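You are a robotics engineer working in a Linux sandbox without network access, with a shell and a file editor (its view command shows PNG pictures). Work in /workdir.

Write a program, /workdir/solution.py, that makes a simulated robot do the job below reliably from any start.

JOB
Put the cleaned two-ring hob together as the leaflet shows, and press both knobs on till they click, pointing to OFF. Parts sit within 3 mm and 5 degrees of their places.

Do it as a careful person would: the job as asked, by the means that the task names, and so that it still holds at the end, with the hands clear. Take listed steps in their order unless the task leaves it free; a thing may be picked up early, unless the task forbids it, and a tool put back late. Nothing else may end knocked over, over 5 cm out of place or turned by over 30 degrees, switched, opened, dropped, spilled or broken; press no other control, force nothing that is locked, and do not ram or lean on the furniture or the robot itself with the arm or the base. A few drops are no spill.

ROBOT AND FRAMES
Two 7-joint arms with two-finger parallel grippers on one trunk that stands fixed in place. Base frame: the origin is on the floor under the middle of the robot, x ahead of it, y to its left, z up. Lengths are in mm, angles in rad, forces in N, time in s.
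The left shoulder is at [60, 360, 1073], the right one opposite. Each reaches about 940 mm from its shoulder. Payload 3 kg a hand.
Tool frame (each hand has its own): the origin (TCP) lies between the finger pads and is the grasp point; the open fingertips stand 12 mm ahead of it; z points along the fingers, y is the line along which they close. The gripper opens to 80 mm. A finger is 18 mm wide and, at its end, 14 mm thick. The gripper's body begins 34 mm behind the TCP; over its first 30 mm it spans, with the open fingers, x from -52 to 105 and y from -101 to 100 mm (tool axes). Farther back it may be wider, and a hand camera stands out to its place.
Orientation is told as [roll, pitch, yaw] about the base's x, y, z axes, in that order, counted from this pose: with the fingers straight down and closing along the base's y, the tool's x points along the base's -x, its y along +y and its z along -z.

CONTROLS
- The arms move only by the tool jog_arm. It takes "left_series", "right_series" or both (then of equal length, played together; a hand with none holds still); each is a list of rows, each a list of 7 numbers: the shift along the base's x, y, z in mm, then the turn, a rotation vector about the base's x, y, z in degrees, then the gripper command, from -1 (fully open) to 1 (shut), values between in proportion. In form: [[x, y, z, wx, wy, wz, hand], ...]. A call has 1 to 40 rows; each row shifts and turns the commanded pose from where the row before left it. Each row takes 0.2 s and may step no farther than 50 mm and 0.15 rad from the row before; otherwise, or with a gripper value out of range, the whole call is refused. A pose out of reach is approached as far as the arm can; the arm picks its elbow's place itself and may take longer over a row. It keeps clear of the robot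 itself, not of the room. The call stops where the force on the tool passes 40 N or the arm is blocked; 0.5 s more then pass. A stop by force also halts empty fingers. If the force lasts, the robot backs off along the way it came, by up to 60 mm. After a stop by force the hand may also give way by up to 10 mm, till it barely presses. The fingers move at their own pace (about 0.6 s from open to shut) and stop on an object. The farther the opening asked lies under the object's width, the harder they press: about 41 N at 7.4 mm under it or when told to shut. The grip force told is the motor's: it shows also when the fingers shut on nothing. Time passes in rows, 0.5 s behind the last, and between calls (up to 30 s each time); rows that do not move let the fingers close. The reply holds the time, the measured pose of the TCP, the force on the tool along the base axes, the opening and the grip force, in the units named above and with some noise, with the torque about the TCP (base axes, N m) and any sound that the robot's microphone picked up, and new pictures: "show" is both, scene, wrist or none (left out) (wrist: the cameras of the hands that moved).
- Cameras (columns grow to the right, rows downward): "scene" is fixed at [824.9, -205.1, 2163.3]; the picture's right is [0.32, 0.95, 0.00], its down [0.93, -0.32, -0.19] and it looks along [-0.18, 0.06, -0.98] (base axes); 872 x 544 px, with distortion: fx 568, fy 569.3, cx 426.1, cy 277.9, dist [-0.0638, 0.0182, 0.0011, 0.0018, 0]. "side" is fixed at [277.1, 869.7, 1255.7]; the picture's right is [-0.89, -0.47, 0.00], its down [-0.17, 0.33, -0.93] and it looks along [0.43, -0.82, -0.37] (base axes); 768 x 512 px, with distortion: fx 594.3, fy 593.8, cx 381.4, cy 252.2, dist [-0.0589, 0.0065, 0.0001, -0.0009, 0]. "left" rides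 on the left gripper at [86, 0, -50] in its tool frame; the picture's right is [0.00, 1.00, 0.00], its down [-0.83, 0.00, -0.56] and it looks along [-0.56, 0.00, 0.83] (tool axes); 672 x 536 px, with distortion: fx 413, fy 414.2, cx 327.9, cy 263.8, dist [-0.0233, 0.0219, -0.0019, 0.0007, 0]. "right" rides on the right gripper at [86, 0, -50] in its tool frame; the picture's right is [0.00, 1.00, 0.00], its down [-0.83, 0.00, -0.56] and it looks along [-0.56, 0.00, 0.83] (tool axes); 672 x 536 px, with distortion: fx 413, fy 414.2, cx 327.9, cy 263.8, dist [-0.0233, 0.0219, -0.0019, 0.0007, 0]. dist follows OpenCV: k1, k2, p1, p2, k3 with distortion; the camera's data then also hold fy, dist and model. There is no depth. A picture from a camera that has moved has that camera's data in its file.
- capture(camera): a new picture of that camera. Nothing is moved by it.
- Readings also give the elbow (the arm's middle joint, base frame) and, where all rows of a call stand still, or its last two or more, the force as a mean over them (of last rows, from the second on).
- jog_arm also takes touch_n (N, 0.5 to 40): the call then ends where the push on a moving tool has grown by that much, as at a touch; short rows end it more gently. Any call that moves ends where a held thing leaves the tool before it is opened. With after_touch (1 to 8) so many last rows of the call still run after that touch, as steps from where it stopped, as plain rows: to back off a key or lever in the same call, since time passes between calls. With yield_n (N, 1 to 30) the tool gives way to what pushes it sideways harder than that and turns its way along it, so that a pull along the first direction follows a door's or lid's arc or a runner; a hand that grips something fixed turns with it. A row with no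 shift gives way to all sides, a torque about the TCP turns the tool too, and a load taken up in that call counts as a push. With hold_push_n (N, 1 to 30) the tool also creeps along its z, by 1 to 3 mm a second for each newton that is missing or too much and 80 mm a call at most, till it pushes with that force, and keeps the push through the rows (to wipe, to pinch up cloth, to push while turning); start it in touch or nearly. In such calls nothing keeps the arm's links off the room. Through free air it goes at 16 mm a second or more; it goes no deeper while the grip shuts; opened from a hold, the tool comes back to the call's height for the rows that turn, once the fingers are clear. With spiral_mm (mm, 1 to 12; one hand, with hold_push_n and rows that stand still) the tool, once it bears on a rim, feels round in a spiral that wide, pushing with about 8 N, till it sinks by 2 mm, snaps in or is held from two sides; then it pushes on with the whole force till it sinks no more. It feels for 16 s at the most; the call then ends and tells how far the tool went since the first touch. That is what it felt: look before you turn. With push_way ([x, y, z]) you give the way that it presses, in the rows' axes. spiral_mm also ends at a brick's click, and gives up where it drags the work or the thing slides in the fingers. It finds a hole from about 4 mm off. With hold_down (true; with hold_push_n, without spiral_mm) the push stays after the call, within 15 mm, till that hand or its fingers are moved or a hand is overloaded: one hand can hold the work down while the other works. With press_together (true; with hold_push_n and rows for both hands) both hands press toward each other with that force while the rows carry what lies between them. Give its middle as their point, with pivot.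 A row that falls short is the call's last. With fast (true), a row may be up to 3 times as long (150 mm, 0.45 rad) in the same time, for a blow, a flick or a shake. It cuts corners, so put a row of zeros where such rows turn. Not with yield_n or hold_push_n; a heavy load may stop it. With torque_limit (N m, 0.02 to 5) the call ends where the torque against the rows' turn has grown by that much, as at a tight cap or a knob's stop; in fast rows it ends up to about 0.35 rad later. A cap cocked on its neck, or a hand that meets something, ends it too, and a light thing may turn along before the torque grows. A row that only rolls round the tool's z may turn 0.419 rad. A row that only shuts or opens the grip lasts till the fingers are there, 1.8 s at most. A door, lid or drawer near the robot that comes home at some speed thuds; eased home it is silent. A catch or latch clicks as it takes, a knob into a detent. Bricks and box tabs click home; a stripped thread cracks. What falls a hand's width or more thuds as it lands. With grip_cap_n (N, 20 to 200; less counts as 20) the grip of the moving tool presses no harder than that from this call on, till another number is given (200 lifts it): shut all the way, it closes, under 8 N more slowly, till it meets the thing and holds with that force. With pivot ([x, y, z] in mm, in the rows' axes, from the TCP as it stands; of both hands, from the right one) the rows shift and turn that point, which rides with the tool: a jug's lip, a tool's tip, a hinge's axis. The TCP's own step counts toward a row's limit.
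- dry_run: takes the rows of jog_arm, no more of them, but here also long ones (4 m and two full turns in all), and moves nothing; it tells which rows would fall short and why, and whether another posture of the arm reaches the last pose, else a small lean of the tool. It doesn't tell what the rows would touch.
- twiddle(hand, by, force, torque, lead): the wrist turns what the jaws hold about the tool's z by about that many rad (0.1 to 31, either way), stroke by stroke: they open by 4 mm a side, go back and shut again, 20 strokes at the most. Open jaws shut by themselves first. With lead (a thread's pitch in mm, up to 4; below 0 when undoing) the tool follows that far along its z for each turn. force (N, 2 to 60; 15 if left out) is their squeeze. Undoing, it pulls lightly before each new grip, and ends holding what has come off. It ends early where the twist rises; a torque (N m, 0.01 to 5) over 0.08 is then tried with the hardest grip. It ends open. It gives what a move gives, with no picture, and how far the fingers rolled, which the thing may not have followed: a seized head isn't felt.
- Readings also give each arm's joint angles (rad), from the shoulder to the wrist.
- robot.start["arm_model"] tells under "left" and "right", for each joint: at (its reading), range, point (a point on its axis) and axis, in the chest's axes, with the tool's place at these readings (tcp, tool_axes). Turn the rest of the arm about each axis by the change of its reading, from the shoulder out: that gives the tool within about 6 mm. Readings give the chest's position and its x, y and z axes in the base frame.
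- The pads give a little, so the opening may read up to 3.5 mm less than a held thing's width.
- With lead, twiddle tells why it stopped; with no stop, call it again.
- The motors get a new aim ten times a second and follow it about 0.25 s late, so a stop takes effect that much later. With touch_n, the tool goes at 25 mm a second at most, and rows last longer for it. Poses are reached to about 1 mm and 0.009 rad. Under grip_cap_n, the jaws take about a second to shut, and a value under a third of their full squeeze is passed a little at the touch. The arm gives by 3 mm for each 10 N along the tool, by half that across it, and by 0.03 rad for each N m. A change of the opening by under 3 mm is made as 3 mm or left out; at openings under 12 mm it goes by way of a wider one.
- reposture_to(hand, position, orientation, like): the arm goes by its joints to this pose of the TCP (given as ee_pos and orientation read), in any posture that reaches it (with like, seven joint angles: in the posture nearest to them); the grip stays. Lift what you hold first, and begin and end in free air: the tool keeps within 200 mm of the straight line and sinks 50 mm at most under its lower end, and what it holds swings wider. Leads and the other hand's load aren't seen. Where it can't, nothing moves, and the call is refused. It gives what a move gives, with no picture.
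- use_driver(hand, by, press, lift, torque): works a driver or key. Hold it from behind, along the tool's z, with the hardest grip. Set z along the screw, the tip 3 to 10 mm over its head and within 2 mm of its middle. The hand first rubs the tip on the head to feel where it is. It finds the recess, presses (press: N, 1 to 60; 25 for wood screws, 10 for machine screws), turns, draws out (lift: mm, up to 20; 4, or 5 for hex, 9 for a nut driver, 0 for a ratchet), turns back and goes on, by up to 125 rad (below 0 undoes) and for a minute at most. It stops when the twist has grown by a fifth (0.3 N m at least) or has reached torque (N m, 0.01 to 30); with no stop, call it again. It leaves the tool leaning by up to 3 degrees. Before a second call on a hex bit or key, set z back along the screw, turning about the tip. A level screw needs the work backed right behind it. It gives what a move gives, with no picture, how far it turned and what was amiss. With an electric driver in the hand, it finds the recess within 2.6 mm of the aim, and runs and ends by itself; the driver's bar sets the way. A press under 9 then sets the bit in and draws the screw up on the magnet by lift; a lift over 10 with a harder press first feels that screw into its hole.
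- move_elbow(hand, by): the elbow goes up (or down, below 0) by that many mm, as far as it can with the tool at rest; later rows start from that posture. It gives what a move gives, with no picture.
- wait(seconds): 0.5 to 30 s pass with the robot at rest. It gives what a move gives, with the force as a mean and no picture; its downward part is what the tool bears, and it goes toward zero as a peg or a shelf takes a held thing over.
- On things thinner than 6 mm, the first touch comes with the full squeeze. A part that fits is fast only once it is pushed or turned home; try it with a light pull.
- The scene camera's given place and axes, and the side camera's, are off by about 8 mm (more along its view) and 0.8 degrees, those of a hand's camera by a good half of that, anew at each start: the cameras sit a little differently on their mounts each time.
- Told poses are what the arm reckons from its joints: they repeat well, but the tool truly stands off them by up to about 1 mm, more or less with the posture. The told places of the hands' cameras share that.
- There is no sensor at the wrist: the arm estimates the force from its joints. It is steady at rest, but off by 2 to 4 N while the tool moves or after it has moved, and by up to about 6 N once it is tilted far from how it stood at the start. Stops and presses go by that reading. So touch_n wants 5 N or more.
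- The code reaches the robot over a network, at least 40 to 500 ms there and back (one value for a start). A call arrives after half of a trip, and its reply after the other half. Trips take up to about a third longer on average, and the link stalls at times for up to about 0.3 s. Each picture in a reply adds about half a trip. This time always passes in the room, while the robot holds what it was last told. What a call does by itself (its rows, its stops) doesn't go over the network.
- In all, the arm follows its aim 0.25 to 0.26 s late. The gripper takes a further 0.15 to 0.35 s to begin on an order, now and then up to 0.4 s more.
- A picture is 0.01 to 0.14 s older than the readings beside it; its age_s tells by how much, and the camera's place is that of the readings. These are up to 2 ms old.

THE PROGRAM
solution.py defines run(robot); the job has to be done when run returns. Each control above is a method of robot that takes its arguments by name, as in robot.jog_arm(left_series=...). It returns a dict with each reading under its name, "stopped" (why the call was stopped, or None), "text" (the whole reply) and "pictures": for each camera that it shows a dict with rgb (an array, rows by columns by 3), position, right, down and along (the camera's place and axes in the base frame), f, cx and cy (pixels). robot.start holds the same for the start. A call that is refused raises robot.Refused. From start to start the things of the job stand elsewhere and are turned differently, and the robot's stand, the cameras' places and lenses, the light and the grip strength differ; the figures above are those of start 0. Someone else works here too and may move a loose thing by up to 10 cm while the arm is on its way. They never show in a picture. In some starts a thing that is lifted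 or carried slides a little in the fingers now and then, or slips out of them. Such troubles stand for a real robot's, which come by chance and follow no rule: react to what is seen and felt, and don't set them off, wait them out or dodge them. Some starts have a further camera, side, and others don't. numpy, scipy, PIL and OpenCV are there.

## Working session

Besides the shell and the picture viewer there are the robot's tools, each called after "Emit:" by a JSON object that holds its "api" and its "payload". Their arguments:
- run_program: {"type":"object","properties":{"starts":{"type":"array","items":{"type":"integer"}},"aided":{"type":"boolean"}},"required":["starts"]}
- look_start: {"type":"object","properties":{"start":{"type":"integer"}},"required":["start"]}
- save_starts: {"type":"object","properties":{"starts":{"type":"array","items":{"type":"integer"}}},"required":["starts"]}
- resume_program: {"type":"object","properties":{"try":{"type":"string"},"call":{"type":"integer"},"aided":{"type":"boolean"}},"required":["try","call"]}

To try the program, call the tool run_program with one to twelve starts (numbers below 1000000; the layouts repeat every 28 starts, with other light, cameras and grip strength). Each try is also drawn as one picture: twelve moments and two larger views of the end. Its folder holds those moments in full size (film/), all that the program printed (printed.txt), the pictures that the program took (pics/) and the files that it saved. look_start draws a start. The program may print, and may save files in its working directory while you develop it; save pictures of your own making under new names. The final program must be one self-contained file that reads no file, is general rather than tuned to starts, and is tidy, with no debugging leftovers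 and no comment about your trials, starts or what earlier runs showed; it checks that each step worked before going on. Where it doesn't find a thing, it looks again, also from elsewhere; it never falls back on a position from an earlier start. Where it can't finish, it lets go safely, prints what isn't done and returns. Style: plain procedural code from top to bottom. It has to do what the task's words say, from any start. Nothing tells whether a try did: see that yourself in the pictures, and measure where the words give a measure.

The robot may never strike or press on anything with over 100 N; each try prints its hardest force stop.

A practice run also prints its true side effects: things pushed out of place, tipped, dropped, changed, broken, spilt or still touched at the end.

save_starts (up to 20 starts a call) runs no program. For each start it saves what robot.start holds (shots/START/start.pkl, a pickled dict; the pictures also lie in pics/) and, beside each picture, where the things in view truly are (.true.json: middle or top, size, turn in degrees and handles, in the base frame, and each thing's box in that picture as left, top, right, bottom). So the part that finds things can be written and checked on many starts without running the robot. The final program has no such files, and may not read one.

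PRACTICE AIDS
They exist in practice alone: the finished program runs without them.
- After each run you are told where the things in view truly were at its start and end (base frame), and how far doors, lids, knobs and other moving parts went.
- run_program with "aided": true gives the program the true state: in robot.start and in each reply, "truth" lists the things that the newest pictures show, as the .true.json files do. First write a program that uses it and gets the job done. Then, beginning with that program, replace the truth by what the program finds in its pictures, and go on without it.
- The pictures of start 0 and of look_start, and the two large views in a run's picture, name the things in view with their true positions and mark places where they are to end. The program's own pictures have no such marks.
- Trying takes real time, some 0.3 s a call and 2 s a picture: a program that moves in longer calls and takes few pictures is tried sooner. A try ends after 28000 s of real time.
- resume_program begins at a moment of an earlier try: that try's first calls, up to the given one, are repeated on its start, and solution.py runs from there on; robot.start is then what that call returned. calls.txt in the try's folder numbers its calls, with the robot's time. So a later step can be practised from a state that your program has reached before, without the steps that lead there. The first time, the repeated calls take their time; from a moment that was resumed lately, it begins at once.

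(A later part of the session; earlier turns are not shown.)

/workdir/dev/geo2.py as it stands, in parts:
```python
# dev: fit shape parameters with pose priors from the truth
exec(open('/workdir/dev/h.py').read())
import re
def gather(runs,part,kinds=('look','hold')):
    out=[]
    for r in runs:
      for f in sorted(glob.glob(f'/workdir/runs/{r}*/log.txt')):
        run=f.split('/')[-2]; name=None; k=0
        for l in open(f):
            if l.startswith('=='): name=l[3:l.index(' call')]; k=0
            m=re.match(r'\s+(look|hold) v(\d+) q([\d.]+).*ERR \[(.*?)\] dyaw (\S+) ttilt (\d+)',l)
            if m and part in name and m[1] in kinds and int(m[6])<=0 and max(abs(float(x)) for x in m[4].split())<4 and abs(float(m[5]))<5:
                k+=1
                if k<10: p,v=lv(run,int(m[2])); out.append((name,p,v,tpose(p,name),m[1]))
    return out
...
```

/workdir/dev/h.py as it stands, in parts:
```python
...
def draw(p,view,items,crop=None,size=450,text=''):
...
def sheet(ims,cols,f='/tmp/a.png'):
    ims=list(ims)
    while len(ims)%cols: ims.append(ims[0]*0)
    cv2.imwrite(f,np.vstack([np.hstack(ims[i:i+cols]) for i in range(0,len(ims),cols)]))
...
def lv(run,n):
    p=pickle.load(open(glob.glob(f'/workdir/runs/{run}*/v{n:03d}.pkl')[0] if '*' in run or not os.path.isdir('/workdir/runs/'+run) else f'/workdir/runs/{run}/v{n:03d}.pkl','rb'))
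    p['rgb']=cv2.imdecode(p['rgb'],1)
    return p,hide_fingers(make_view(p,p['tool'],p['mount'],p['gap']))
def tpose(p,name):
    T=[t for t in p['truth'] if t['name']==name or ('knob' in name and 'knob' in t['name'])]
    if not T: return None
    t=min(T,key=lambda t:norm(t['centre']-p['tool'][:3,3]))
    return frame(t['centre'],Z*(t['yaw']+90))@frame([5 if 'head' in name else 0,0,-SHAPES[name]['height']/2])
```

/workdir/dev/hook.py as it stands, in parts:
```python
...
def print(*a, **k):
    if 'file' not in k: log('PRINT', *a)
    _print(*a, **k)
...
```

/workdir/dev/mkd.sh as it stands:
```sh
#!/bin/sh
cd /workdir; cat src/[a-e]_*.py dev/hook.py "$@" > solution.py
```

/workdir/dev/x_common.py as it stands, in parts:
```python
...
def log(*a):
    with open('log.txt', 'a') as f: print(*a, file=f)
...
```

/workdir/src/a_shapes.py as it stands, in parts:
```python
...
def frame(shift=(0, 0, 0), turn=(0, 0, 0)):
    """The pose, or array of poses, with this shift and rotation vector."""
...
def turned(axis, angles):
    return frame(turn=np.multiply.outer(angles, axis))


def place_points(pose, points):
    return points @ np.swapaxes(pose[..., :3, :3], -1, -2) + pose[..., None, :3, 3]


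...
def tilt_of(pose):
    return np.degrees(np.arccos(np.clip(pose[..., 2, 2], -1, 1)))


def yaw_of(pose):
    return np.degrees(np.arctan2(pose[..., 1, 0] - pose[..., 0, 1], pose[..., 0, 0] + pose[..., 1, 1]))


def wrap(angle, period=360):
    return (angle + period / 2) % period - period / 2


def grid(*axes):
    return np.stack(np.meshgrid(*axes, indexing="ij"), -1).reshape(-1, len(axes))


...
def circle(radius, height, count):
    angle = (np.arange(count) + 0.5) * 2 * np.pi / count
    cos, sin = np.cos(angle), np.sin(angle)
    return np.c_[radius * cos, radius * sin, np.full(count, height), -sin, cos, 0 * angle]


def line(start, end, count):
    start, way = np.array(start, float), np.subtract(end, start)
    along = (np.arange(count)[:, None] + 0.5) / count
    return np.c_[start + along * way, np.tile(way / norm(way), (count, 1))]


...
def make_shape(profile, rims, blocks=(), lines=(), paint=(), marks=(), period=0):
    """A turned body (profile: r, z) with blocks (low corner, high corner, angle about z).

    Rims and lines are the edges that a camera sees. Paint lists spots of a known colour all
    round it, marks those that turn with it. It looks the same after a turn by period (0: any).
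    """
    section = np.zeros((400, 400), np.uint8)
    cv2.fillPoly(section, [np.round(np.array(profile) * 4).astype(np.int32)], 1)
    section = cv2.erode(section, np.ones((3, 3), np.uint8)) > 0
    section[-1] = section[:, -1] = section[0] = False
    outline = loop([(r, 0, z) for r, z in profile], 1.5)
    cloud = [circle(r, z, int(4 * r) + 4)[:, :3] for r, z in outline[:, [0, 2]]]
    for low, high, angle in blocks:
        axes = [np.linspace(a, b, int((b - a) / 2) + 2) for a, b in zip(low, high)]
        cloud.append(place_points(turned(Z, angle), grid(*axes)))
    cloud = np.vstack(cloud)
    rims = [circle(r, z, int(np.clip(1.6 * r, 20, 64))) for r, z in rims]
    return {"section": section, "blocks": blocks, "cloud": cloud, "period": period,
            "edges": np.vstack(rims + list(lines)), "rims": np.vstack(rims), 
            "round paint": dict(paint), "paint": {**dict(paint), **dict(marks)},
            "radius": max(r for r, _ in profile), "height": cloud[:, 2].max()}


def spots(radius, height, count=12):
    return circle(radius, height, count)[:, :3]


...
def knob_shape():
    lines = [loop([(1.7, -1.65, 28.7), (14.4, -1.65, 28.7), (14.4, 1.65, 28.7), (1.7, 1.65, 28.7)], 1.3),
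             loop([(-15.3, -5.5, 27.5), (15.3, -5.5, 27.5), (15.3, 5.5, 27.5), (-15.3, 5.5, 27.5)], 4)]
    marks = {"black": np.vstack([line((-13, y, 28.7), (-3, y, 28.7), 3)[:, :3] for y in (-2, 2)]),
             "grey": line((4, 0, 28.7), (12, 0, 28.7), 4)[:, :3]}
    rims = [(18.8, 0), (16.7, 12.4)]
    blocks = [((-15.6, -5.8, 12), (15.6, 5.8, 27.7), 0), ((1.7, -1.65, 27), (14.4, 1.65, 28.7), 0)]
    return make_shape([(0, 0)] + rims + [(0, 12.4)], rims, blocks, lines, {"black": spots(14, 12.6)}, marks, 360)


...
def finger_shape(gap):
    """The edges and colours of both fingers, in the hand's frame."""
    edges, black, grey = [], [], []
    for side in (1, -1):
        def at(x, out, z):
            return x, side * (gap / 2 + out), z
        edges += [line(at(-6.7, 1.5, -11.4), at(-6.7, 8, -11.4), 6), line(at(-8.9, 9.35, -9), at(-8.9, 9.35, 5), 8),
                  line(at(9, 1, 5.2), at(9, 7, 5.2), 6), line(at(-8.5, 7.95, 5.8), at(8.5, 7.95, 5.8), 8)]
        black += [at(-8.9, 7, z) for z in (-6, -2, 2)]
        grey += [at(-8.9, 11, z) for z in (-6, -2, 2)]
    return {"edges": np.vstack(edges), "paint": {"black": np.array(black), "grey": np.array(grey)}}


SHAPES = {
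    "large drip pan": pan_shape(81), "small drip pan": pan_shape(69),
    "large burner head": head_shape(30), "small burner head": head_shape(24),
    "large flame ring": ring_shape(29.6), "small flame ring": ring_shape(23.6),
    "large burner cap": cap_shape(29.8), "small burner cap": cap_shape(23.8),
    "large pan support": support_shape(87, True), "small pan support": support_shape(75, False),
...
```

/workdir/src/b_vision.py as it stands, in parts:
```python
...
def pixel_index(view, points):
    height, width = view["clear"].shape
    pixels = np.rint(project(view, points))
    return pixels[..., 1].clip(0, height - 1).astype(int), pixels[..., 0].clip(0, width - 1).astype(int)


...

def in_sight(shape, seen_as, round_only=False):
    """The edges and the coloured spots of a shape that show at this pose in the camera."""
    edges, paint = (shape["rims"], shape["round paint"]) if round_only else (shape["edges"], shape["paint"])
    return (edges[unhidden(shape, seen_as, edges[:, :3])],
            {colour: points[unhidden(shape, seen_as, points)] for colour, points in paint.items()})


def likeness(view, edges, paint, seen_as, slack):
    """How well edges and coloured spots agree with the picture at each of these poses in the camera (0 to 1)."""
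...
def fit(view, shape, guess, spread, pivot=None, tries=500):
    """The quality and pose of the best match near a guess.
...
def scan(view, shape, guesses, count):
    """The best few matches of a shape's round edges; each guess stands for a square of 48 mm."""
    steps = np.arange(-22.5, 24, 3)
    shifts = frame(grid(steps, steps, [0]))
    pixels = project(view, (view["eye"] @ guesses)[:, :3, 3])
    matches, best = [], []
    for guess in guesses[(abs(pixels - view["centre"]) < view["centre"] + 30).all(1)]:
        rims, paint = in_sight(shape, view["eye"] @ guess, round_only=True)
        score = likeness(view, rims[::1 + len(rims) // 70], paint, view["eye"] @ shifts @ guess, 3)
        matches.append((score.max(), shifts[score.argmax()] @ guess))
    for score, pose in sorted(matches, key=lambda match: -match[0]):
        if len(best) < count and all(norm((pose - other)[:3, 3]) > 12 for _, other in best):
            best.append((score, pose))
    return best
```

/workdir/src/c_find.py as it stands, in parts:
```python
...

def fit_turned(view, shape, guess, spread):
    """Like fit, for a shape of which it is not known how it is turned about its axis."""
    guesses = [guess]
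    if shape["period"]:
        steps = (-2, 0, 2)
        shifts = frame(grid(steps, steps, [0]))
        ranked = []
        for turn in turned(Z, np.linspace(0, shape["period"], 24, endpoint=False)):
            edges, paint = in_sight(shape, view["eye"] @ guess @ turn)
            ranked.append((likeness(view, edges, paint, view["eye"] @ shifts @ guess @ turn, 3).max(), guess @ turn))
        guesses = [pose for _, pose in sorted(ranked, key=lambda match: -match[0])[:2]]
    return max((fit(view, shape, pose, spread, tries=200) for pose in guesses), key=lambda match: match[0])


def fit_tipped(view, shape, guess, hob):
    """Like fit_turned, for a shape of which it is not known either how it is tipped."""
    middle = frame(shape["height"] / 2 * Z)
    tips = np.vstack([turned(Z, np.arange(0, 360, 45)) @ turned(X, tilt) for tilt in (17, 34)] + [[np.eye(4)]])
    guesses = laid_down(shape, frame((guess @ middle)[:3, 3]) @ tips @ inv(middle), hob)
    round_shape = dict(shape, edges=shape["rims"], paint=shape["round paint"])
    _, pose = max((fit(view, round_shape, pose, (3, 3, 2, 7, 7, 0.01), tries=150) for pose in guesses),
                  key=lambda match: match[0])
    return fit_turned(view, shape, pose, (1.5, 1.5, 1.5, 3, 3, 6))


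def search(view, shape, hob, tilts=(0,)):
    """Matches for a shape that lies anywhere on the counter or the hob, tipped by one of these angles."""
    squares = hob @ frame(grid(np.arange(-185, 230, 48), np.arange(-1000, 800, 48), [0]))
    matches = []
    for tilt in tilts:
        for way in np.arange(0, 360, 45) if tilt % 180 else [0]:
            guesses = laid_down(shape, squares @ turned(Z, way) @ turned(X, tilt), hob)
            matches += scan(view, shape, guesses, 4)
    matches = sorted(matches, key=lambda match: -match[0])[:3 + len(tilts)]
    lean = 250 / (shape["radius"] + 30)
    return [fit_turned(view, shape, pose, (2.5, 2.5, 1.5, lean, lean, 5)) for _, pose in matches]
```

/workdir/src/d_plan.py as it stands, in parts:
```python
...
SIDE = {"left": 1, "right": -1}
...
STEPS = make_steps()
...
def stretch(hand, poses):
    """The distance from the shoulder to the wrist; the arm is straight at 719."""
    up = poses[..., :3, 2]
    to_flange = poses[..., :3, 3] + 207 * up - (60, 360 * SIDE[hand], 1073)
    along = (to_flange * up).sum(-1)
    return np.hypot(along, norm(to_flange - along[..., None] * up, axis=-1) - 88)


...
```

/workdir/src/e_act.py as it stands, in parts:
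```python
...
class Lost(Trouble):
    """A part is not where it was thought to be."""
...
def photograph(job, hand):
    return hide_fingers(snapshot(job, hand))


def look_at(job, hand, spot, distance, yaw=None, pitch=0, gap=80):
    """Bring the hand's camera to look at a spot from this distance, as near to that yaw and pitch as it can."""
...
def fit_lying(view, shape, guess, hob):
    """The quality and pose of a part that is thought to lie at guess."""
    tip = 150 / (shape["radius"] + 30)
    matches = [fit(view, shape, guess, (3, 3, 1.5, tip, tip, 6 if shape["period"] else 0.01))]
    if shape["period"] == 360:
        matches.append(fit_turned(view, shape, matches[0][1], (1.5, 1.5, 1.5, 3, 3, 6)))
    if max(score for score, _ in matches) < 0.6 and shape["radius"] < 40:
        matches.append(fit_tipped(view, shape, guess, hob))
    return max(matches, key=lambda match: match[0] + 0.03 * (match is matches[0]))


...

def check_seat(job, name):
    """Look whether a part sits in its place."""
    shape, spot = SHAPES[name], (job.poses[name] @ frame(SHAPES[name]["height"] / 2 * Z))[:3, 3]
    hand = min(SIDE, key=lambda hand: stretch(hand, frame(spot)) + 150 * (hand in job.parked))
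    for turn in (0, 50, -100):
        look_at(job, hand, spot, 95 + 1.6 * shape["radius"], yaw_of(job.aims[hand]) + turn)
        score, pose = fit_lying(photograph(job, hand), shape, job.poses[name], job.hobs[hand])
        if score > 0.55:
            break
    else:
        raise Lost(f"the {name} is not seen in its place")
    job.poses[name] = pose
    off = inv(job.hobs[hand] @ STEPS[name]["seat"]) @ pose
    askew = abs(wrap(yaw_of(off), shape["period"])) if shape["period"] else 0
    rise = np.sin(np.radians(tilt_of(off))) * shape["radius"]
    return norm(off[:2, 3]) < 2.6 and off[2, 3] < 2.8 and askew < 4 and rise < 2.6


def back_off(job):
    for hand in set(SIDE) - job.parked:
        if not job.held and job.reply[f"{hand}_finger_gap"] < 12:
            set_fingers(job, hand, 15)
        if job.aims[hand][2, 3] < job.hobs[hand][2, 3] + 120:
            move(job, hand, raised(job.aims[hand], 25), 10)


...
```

View /tmp/a.png

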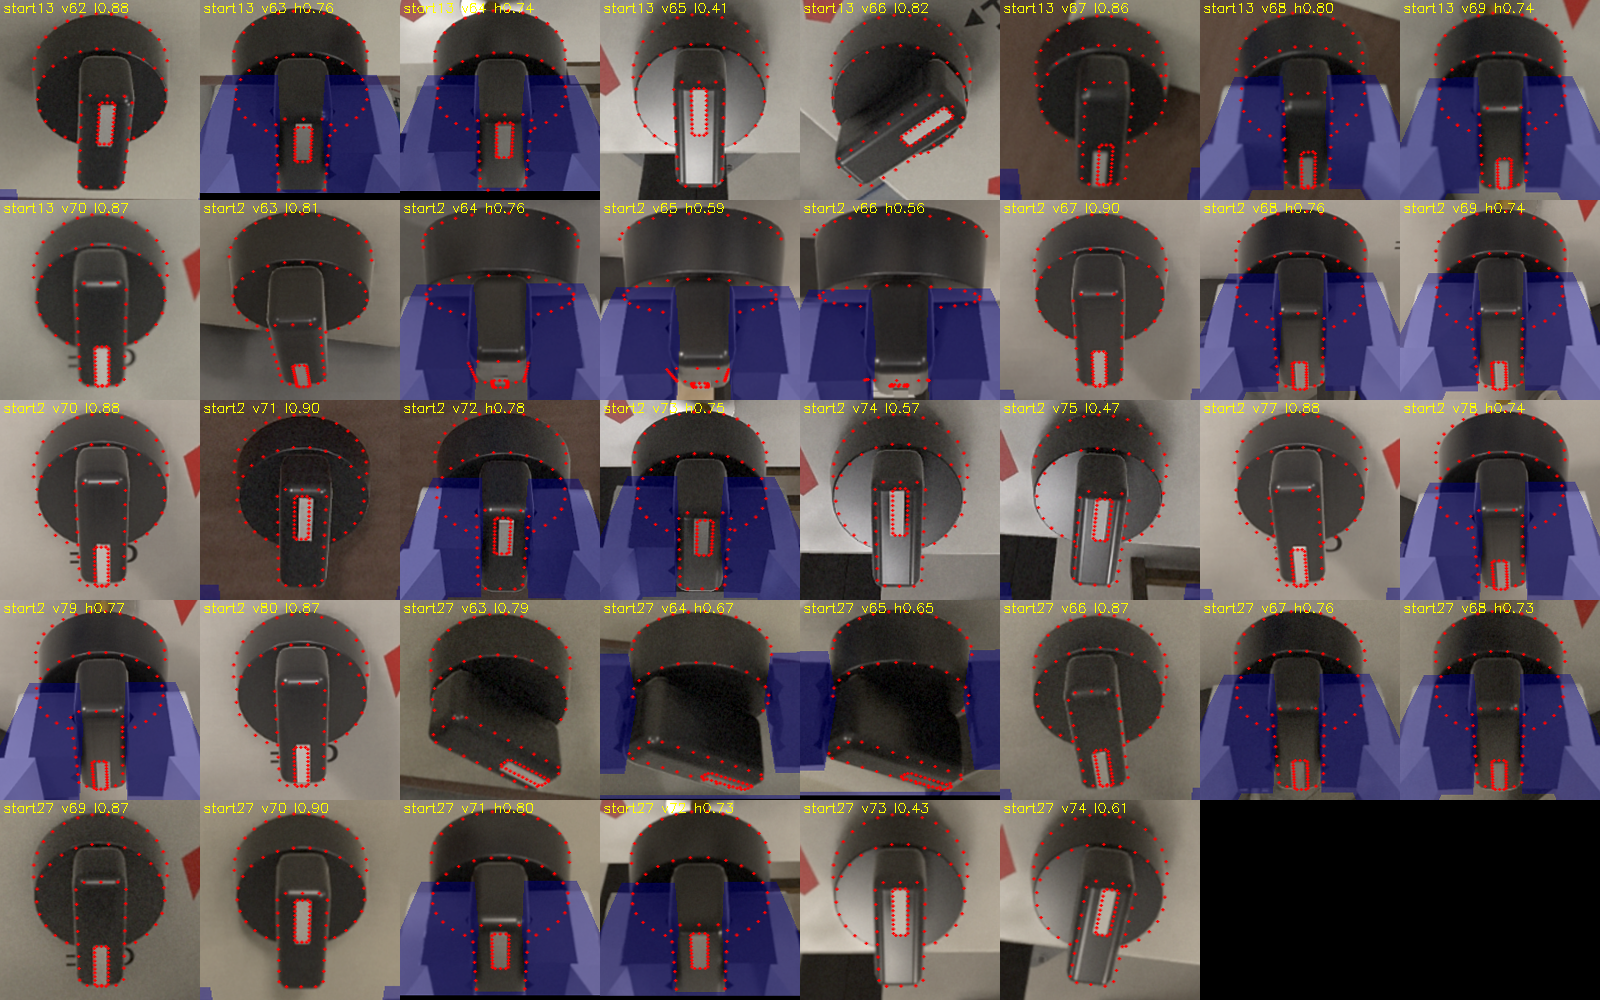

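```bash
cd /workdir && export OMP_NUM_THREADS=1 && python - <<'E'
s=open('src/a_shapes.py').read()
s=s.replace('''    marks = {"black": np.vstack([line((-13, y, 28.7), (-3, y, 28.7), 3)[:, :3] for y in (-2, 2)]),
             "grey": line((4, 0, 28.7), (12, 0, 28.7), 4)[:, :3]}
''','''    marks = {"grey": line((4, 0, 28.7), (12, 0, 28.7), 4)[:, :3]}
''').replace('''{"black": spots(14, 12.6)}, marks, 360)''','''{"black": spots(17.9, 6, 16)}, marks, 360)''')
s=s.replace('''    rims = [circle(r, z, int(np.clip(1.6 * r, 20, 64))) for r, z in rims]
    return {"section": section, "blocks": blocks, "cloud": cloud, "period": period,
            "edges": np.vstack(rims + list(lines)), "rims": np.vstack(rims), 
            "round paint": dict(paint), "paint": {**dict(paint), **dict(marks)},
            "radius": max(r for r, _ in profile), "height": cloud[:, 2].max()}''','''    rims = np.vstack([circle(r, z, int(np.clip(1.6 * r, 20, 64))) for r, z in rims])
    lines = np.vstack([np.zeros((0, 6)), *lines])
    return {"section": section, "blocks": blocks, "cloud": cloud, "period": period,
            "round": (rims, dict(paint)), "turning": (lines, dict(marks)),
            "all": (np.vstack([rims, lines]), {**dict(paint), **dict(marks)}),
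            "radius": max(r for r, _ in profile), "height": cloud[:, 2].max()}''')
s=s.replace('''    return {"edges": np.vstack(edges), "paint": {"black": np.array(black), "grey": np.array(grey)}}''','''    return {"all": (np.vstack(edges), {"black": np.array(black), "grey": np.array(grey)})}''')
open('src/a_shapes.py','w').write(s)
s=open('src/b_vision.py').read()
s=s.replace('''def in_sight(shape, seen_as, round_only=False):
    """The edges and the coloured spots of a shape that show at this pose in the camera."""
    edges, paint = (shape["rims"], shape["round paint"]) if round_only else (shape["edges"], shape["paint"])
''','''def in_sight(shape, seen_as, features="all"):
    """The edges and the coloured spots of a shape that show at this pose in the camera."""
    edges, paint = shape[features]
''').replace('''view["eye"] @ guess, round_only=True)''','''view["eye"] @ guess, "round")''')
open('src/b_vision.py','w').write(s)
s=open('src/c_find.py').read()
a=s.index('def fit_turned'); b=s.index('def fit_tipped')
s=s[:a]+'''def turn_evidence(view, shape, pose, shifts=np.eye(4)):
    """How much speaks for (above 0) or against the way in which a shape is turned about its axis."""
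    lines, marks = in_sight(shape, view["eye"] @ pose, "turning")
    score = likeness(view, lines, marks, view["eye"] @ shifts @ pose, 1.8).max()
    return (score - 0.35) * len(lines) / max(len(shape["turning"][0]), 1)


def best_match(view, shape, matches):
    return max(matches, key=lambda match: match[0] + 0.5 * turn_evidence(view, shape, match[1]))


def fit_turned(view, shape, guess, spread):
    """Like fit, for a shape of which it is not known how it is turned about its axis."""
    score, pose = fit(view, dict(shape, all=shape["round"]), guess, (*spread[:5], 0.01), tries=200)
    if not shape["period"]:
        return score, pose
    steps, turns = (-1, 0, 1), np.arange(0, shape["period"], 4)
    shifts = frame(grid(steps, steps, [0]))
    evidence = np.array([turn_evidence(view, shape, pose @ turn, shifts) for turn in turned(Z, turns)])
    peaks = np.flatnonzero(evidence == maximum_filter1d(evidence, 7, mode="wrap"))
    likely = turns[peaks[np.argsort(-evidence[peaks])[:3]]]
    return best_match(view, shape, [fit(view, shape, pose @ turn, (1, 1, 1, 3, 3, 3), tries=150)
                                    for turn in turned(Z, likely)])


'''+s[b:]
s=s.replace('''    round_shape = dict(shape, edges=shape["rims"], paint=shape["round paint"])
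''','''    round_shape = dict(shape, all=shape["round"])
''')
open('src/c_find.py','w').write(s)
s=open('src/e_act.py').read()
s=s.replace('''    return max(matches, key=lambda match: match[0] + 0.03 * (match is matches[0]))''','''    return best_match(view, shape, matches)''')
open('src/e_act.py','w').write(s)
E
cat > dev/t_turn.py <<'E'
exec(open('/workdir/dev/h.py').read())
import re
part=sys.argv[1]; rng=np.random.default_rng(1); ims=[]; E=[]
for r in sys.argv[2:]:
  for f in sorted(glob.glob(f'/workdir/runs/{r}*/log.txt')):
    run=f.split('/')[-2]; name=None; k=0
    for l in open(f):
        if l.startswith('=='): name=l[3:l.index(' call')]; k=0
        m=re.match(r'\s+(look) v(\d+) q([\d.]+).*ERR \[(.*?)\] dyaw (\S+) ttilt (\d+)',l)
        if m and part in name and max(abs(float(x)) for x in m[4].split())<15:
            k+=1
            if k>6: continue
            p,v=lv(run,int(m[2])); T=tpose(p,name); sh=SHAPES[name]
            G=frame(rng.normal(size=3)*(1.5,1.5,.7))@T@turned(Z,rng.uniform(0,360))
            t0=time.time(); s,P=fit_lying(v,sh,G,p['hobs'][p['hand']]) if part!='support' else fit_turned(v,sh,G,(2,2,1,2,2,2)); dt=time.time()-t0
            dy=wrap(yaw_of(P)-yaw_of(T),sh['period'] or 1e-9); d=(P-T)[:3,3]
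            if int(m[6])==0: E.append([s,*d,dy])
            if abs(dy)>4 or norm(d)>2 or s<.6:
                print(run,m[2],name,'q%.2f was %s'%(s,m[3]),d,'dyaw %.0f tilt %.0f true %s ev %.2f evtrue %.2f  %.1fs'%(dy,tilt_of(P),m[6],turn_evidence(v,sh,P),turn_evidence(v,sh,T),dt))
                ims.append(draw(p,v,[(sh,P)],True,250,run[2:]+' v'+m[2]+' %.2f %.0f'%(s,dy)))
E=np.array(E); print(len(E),'med',np.median(E,0),'p90',np.percentile(abs(E),90,axis=0))
if ims: sheet(ims[:24],6,'/tmp/%s.png'%part)
E
(python dev/t_turn.py head 012 011 007 > /tmp/h.txt 2>&1 &) ; python dev/t_turn.py knob 012 011 007; sleep 20; cat /tmp/h.txt
```

```text
012_start2 71 right knob q0.56 was 0.90 [0.39 0.8  0.13] dyaw -1 tilt 0 true 0 ev 0.57 evtrue 0.09  0.4s
18 med [ 0.73 -0.24  0.28 -0.01 -0.4 ] p90 [0.78 0.49 0.83 0.92 1.28]
012_start22 23 large burner head q0.70 was 0.49 [-0.45 -0.66 -0.17] dyaw -5 tilt 0 true 0 ev 0.21 evtrue 0.13  0.2s
012_start22 25 large burner head q0.69 was 0.51 [-0.95 -0.77  0.27] dyaw -5 tilt 0 true 0 ev 0.18 evtrue 0.18  0.2s
012_start22 27 large burner head q0.72 was 0.53 [-0.61 -0.72  0.11] dyaw -5 tilt 0 true 0 ev 0.22 evtrue 0.20  0.2s
012_start22 29 large burner head q0.69 was 0.49 [-0.61 -0.85 -0.27] dyaw -5 tilt 0 true 0 ev 0.16 evtrue 0.11  0.2s
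012_start5 28 large burner head q0.72 was 0.22 [ 8.63 -0.81  1.72] dyaw -3 tilt 35 true 34 ev 0.33 evtrue -0.15  0.9s
012_start5 30 large burner head q0.81 was 0.43 [ 8.51 -0.8   1.88] dyaw -3 tilt 34 true 34 ev 0.38 evtrue -0.16  0.9s
012_start5 32 large burner head q0.68 was 0.28 [ 8.37 -1.06  1.93] dyaw -3 tilt 35 true 34 ev 0.32 evtrue -0.15  0.9s
012_start5 34 large burner head q0.76 was 0.34 [ 8.7  -1.22  2.25] dyaw -3 tilt 34 true 34 ev 0.42 evtrue -0.10  0.8s
012_start5 36 large burner head q0.78 was 0.26 [ 8.55 -0.76  1.75] dyaw -3 tilt 34 true 34 ev 0.43 evtrue -0.10  1.0s
012_start5 38 large burner head q0.77 was 0.23 [ 8.87 -0.86  2.13] dyaw -3 tilt 35 true 34 ev 0.38 evtrue -0.08  0.9s
29 med [ 0.75 -0.19  0.03 -0.41 -0.25] p90 [0.8  0.91 0.99 0.84 4.73]
```

```bash
cd /workdir && export OMP_NUM_THREADS=1 && for r in 17.5 17.2; do sed -i "s/{\"black\": spots(17\.[0-9], 6, 16)}/{\"black\": spots($r, 6, 16)}/" src/a_shapes.py; python dev/t_turn.py knob 012 011; done; python dev/t_turn.py support 012 011; cat > /tmp/k2.py <<'E'
exec(open('/workdir/dev/h.py').read())
for run,n in (('012_start2',71),('012_start2',74),('012_start2',75),('012_start13',65),('012_start27',73),('012_start27',70)):
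    p,v=lv(run,n); sh=SHAPES['left knob']; s,P=fit_lying(v,sh,tpose(p,'left knob'),p['hobs']['right'])
    e,pt=in_sight(sh,v['eye']@P)
    print(run,n,round(s,2),'edges',likeness(v,e,{},v['eye']@P,1.8).round(2),{c:v['paint'][c][pixel_index(v,place_points(v['eye']@P,q))] for c,q in pt.items()},turn_evidence(v,sh,P),turn_evidence(v,sh,P@turned(Z,180)))
E
python /tmp/k2.py
```

```text
18 med [ 0.84 -0.2   0.27 -0.   -0.33] p90 [0.88 0.5  0.82 0.96 1.32]
18 med [ 0.86 -0.23  0.28 -0.01 -0.4 ] p90 [0.91 0.49 0.82 0.91 1.31]
12 med [ 0.76 -0.09  0.22 -0.19 -0.06] p90 [0.78 0.59 0.78 0.82 0.28]
012_start2 71 0.8 edges 0.91 {'black': array([0.93, 0.35, 1.  ], dtype=float32), 'grey': array([1., 1., 1., 1.], dtype=float32)} 0.5684417027011021 -0.13829946663120288
012_start2 74 0.87 edges 0.87 {'black': array([1., 1., 1., 1.], dtype=float32), 'grey': array([1., 1., 1., 1.], dtype=float32)} 0.5394550099659631 0.17190451379223304
012_start2 75 0.82 edges 0.82 {'black': array([1., 1., 1.], dtype=float32), 'grey': array([1., 1., 1., 1.], dtype=float32)} 0.4816648094392321 0.10799438643025222
012_start13 65 0.84 edges 0.84 {'black': array([1., 1., 1., 1.], dtype=float32), 'grey': array([1., 1., 1., 1.], dtype=float32)} 0.5214710963541425 0.1439470343375301
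012_start27 73 0.83 edges 0.83 {'black': array([1., 1., 1., 1.], dtype=float32), 'grey': array([1., 1., 1., 1.], dtype=float32)} 0.5062013398755177 0.10407399021976521
012_start27 70 0.89 edges 0.89 {'black': array([1., 1., 1.], dtype=float32), 'grey': array([1., 1., 1., 1.], dtype=float32)} 0.5260472231369532 -0.09646558353293161
```

```bash
cd /workdir && export OMP_NUM_THREADS=1 && python - <<'E'
s=open('src/e_act.py').read()
a=s.index('def check_seat'); b=s.index('def back_off')
s=s[:a]+'''def sits_right(job, hand, name):
    shape, off = SHAPES[name], inv(job.hobs[hand] @ STEPS[name]["seat"]) @ job.poses[name]
    askew = abs(wrap(yaw_of(off), shape["period"])) if shape["period"] else 0
    rise = np.sin(np.radians(tilt_of(off))) * shape["radius"]
    return norm(off[:2, 3]) < 2.6 and off[2, 3] < 2.8 and askew < 4 and rise < 2.6


def check_seat(job, name):
    """Look whether a part sits in its place; it takes two looks to say that it does not."""
    shape, spot = SHAPES[name], (job.poses[name] @ frame(SHAPES[name]["height"] / 2 * Z))[:3, 3]
    hand, amiss = min(SIDE, key=lambda hand: stretch(hand, frame(spot)) + 150 * (hand in job.parked)), 0
    for turn in (0, 50, -100):
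        look_at(job, hand, spot, 95 + 1.6 * shape["radius"], yaw_of(job.aims[hand]) + turn)
        score, pose = fit_lying(photograph(job, hand), shape, job.poses[name], job.hobs[hand])
        if score > 0.55:
            job.poses[name] = pose
            if sits_right(job, hand, name):
                return True
            amiss += 1
        if amiss == 2:
            break
    if not amiss:
        raise Lost(f"the {name} is not seen in its place")
    return False


'''+s[b:]
open('src/e_act.py','w').write(s)
s=open('src/c_find.py').read()
s=s.replace('''    squares = hob @ frame(grid(np.arange(-185, 230, 48), np.arange(-1000, 800, 48), [0]))
''','''    squares = grid(np.arange(-185, 230, 48), np.arange(-1000, 800, 48), [0])
    squares = hob @ frame(squares[(squares[:, 0] < 110) | (abs(squares[:, 1]) > 240)])
''')
open('src/c_find.py','w').write(s)
E
sh dev/mkd.sh; python -c "import solution"
```

```text
(no output)
```

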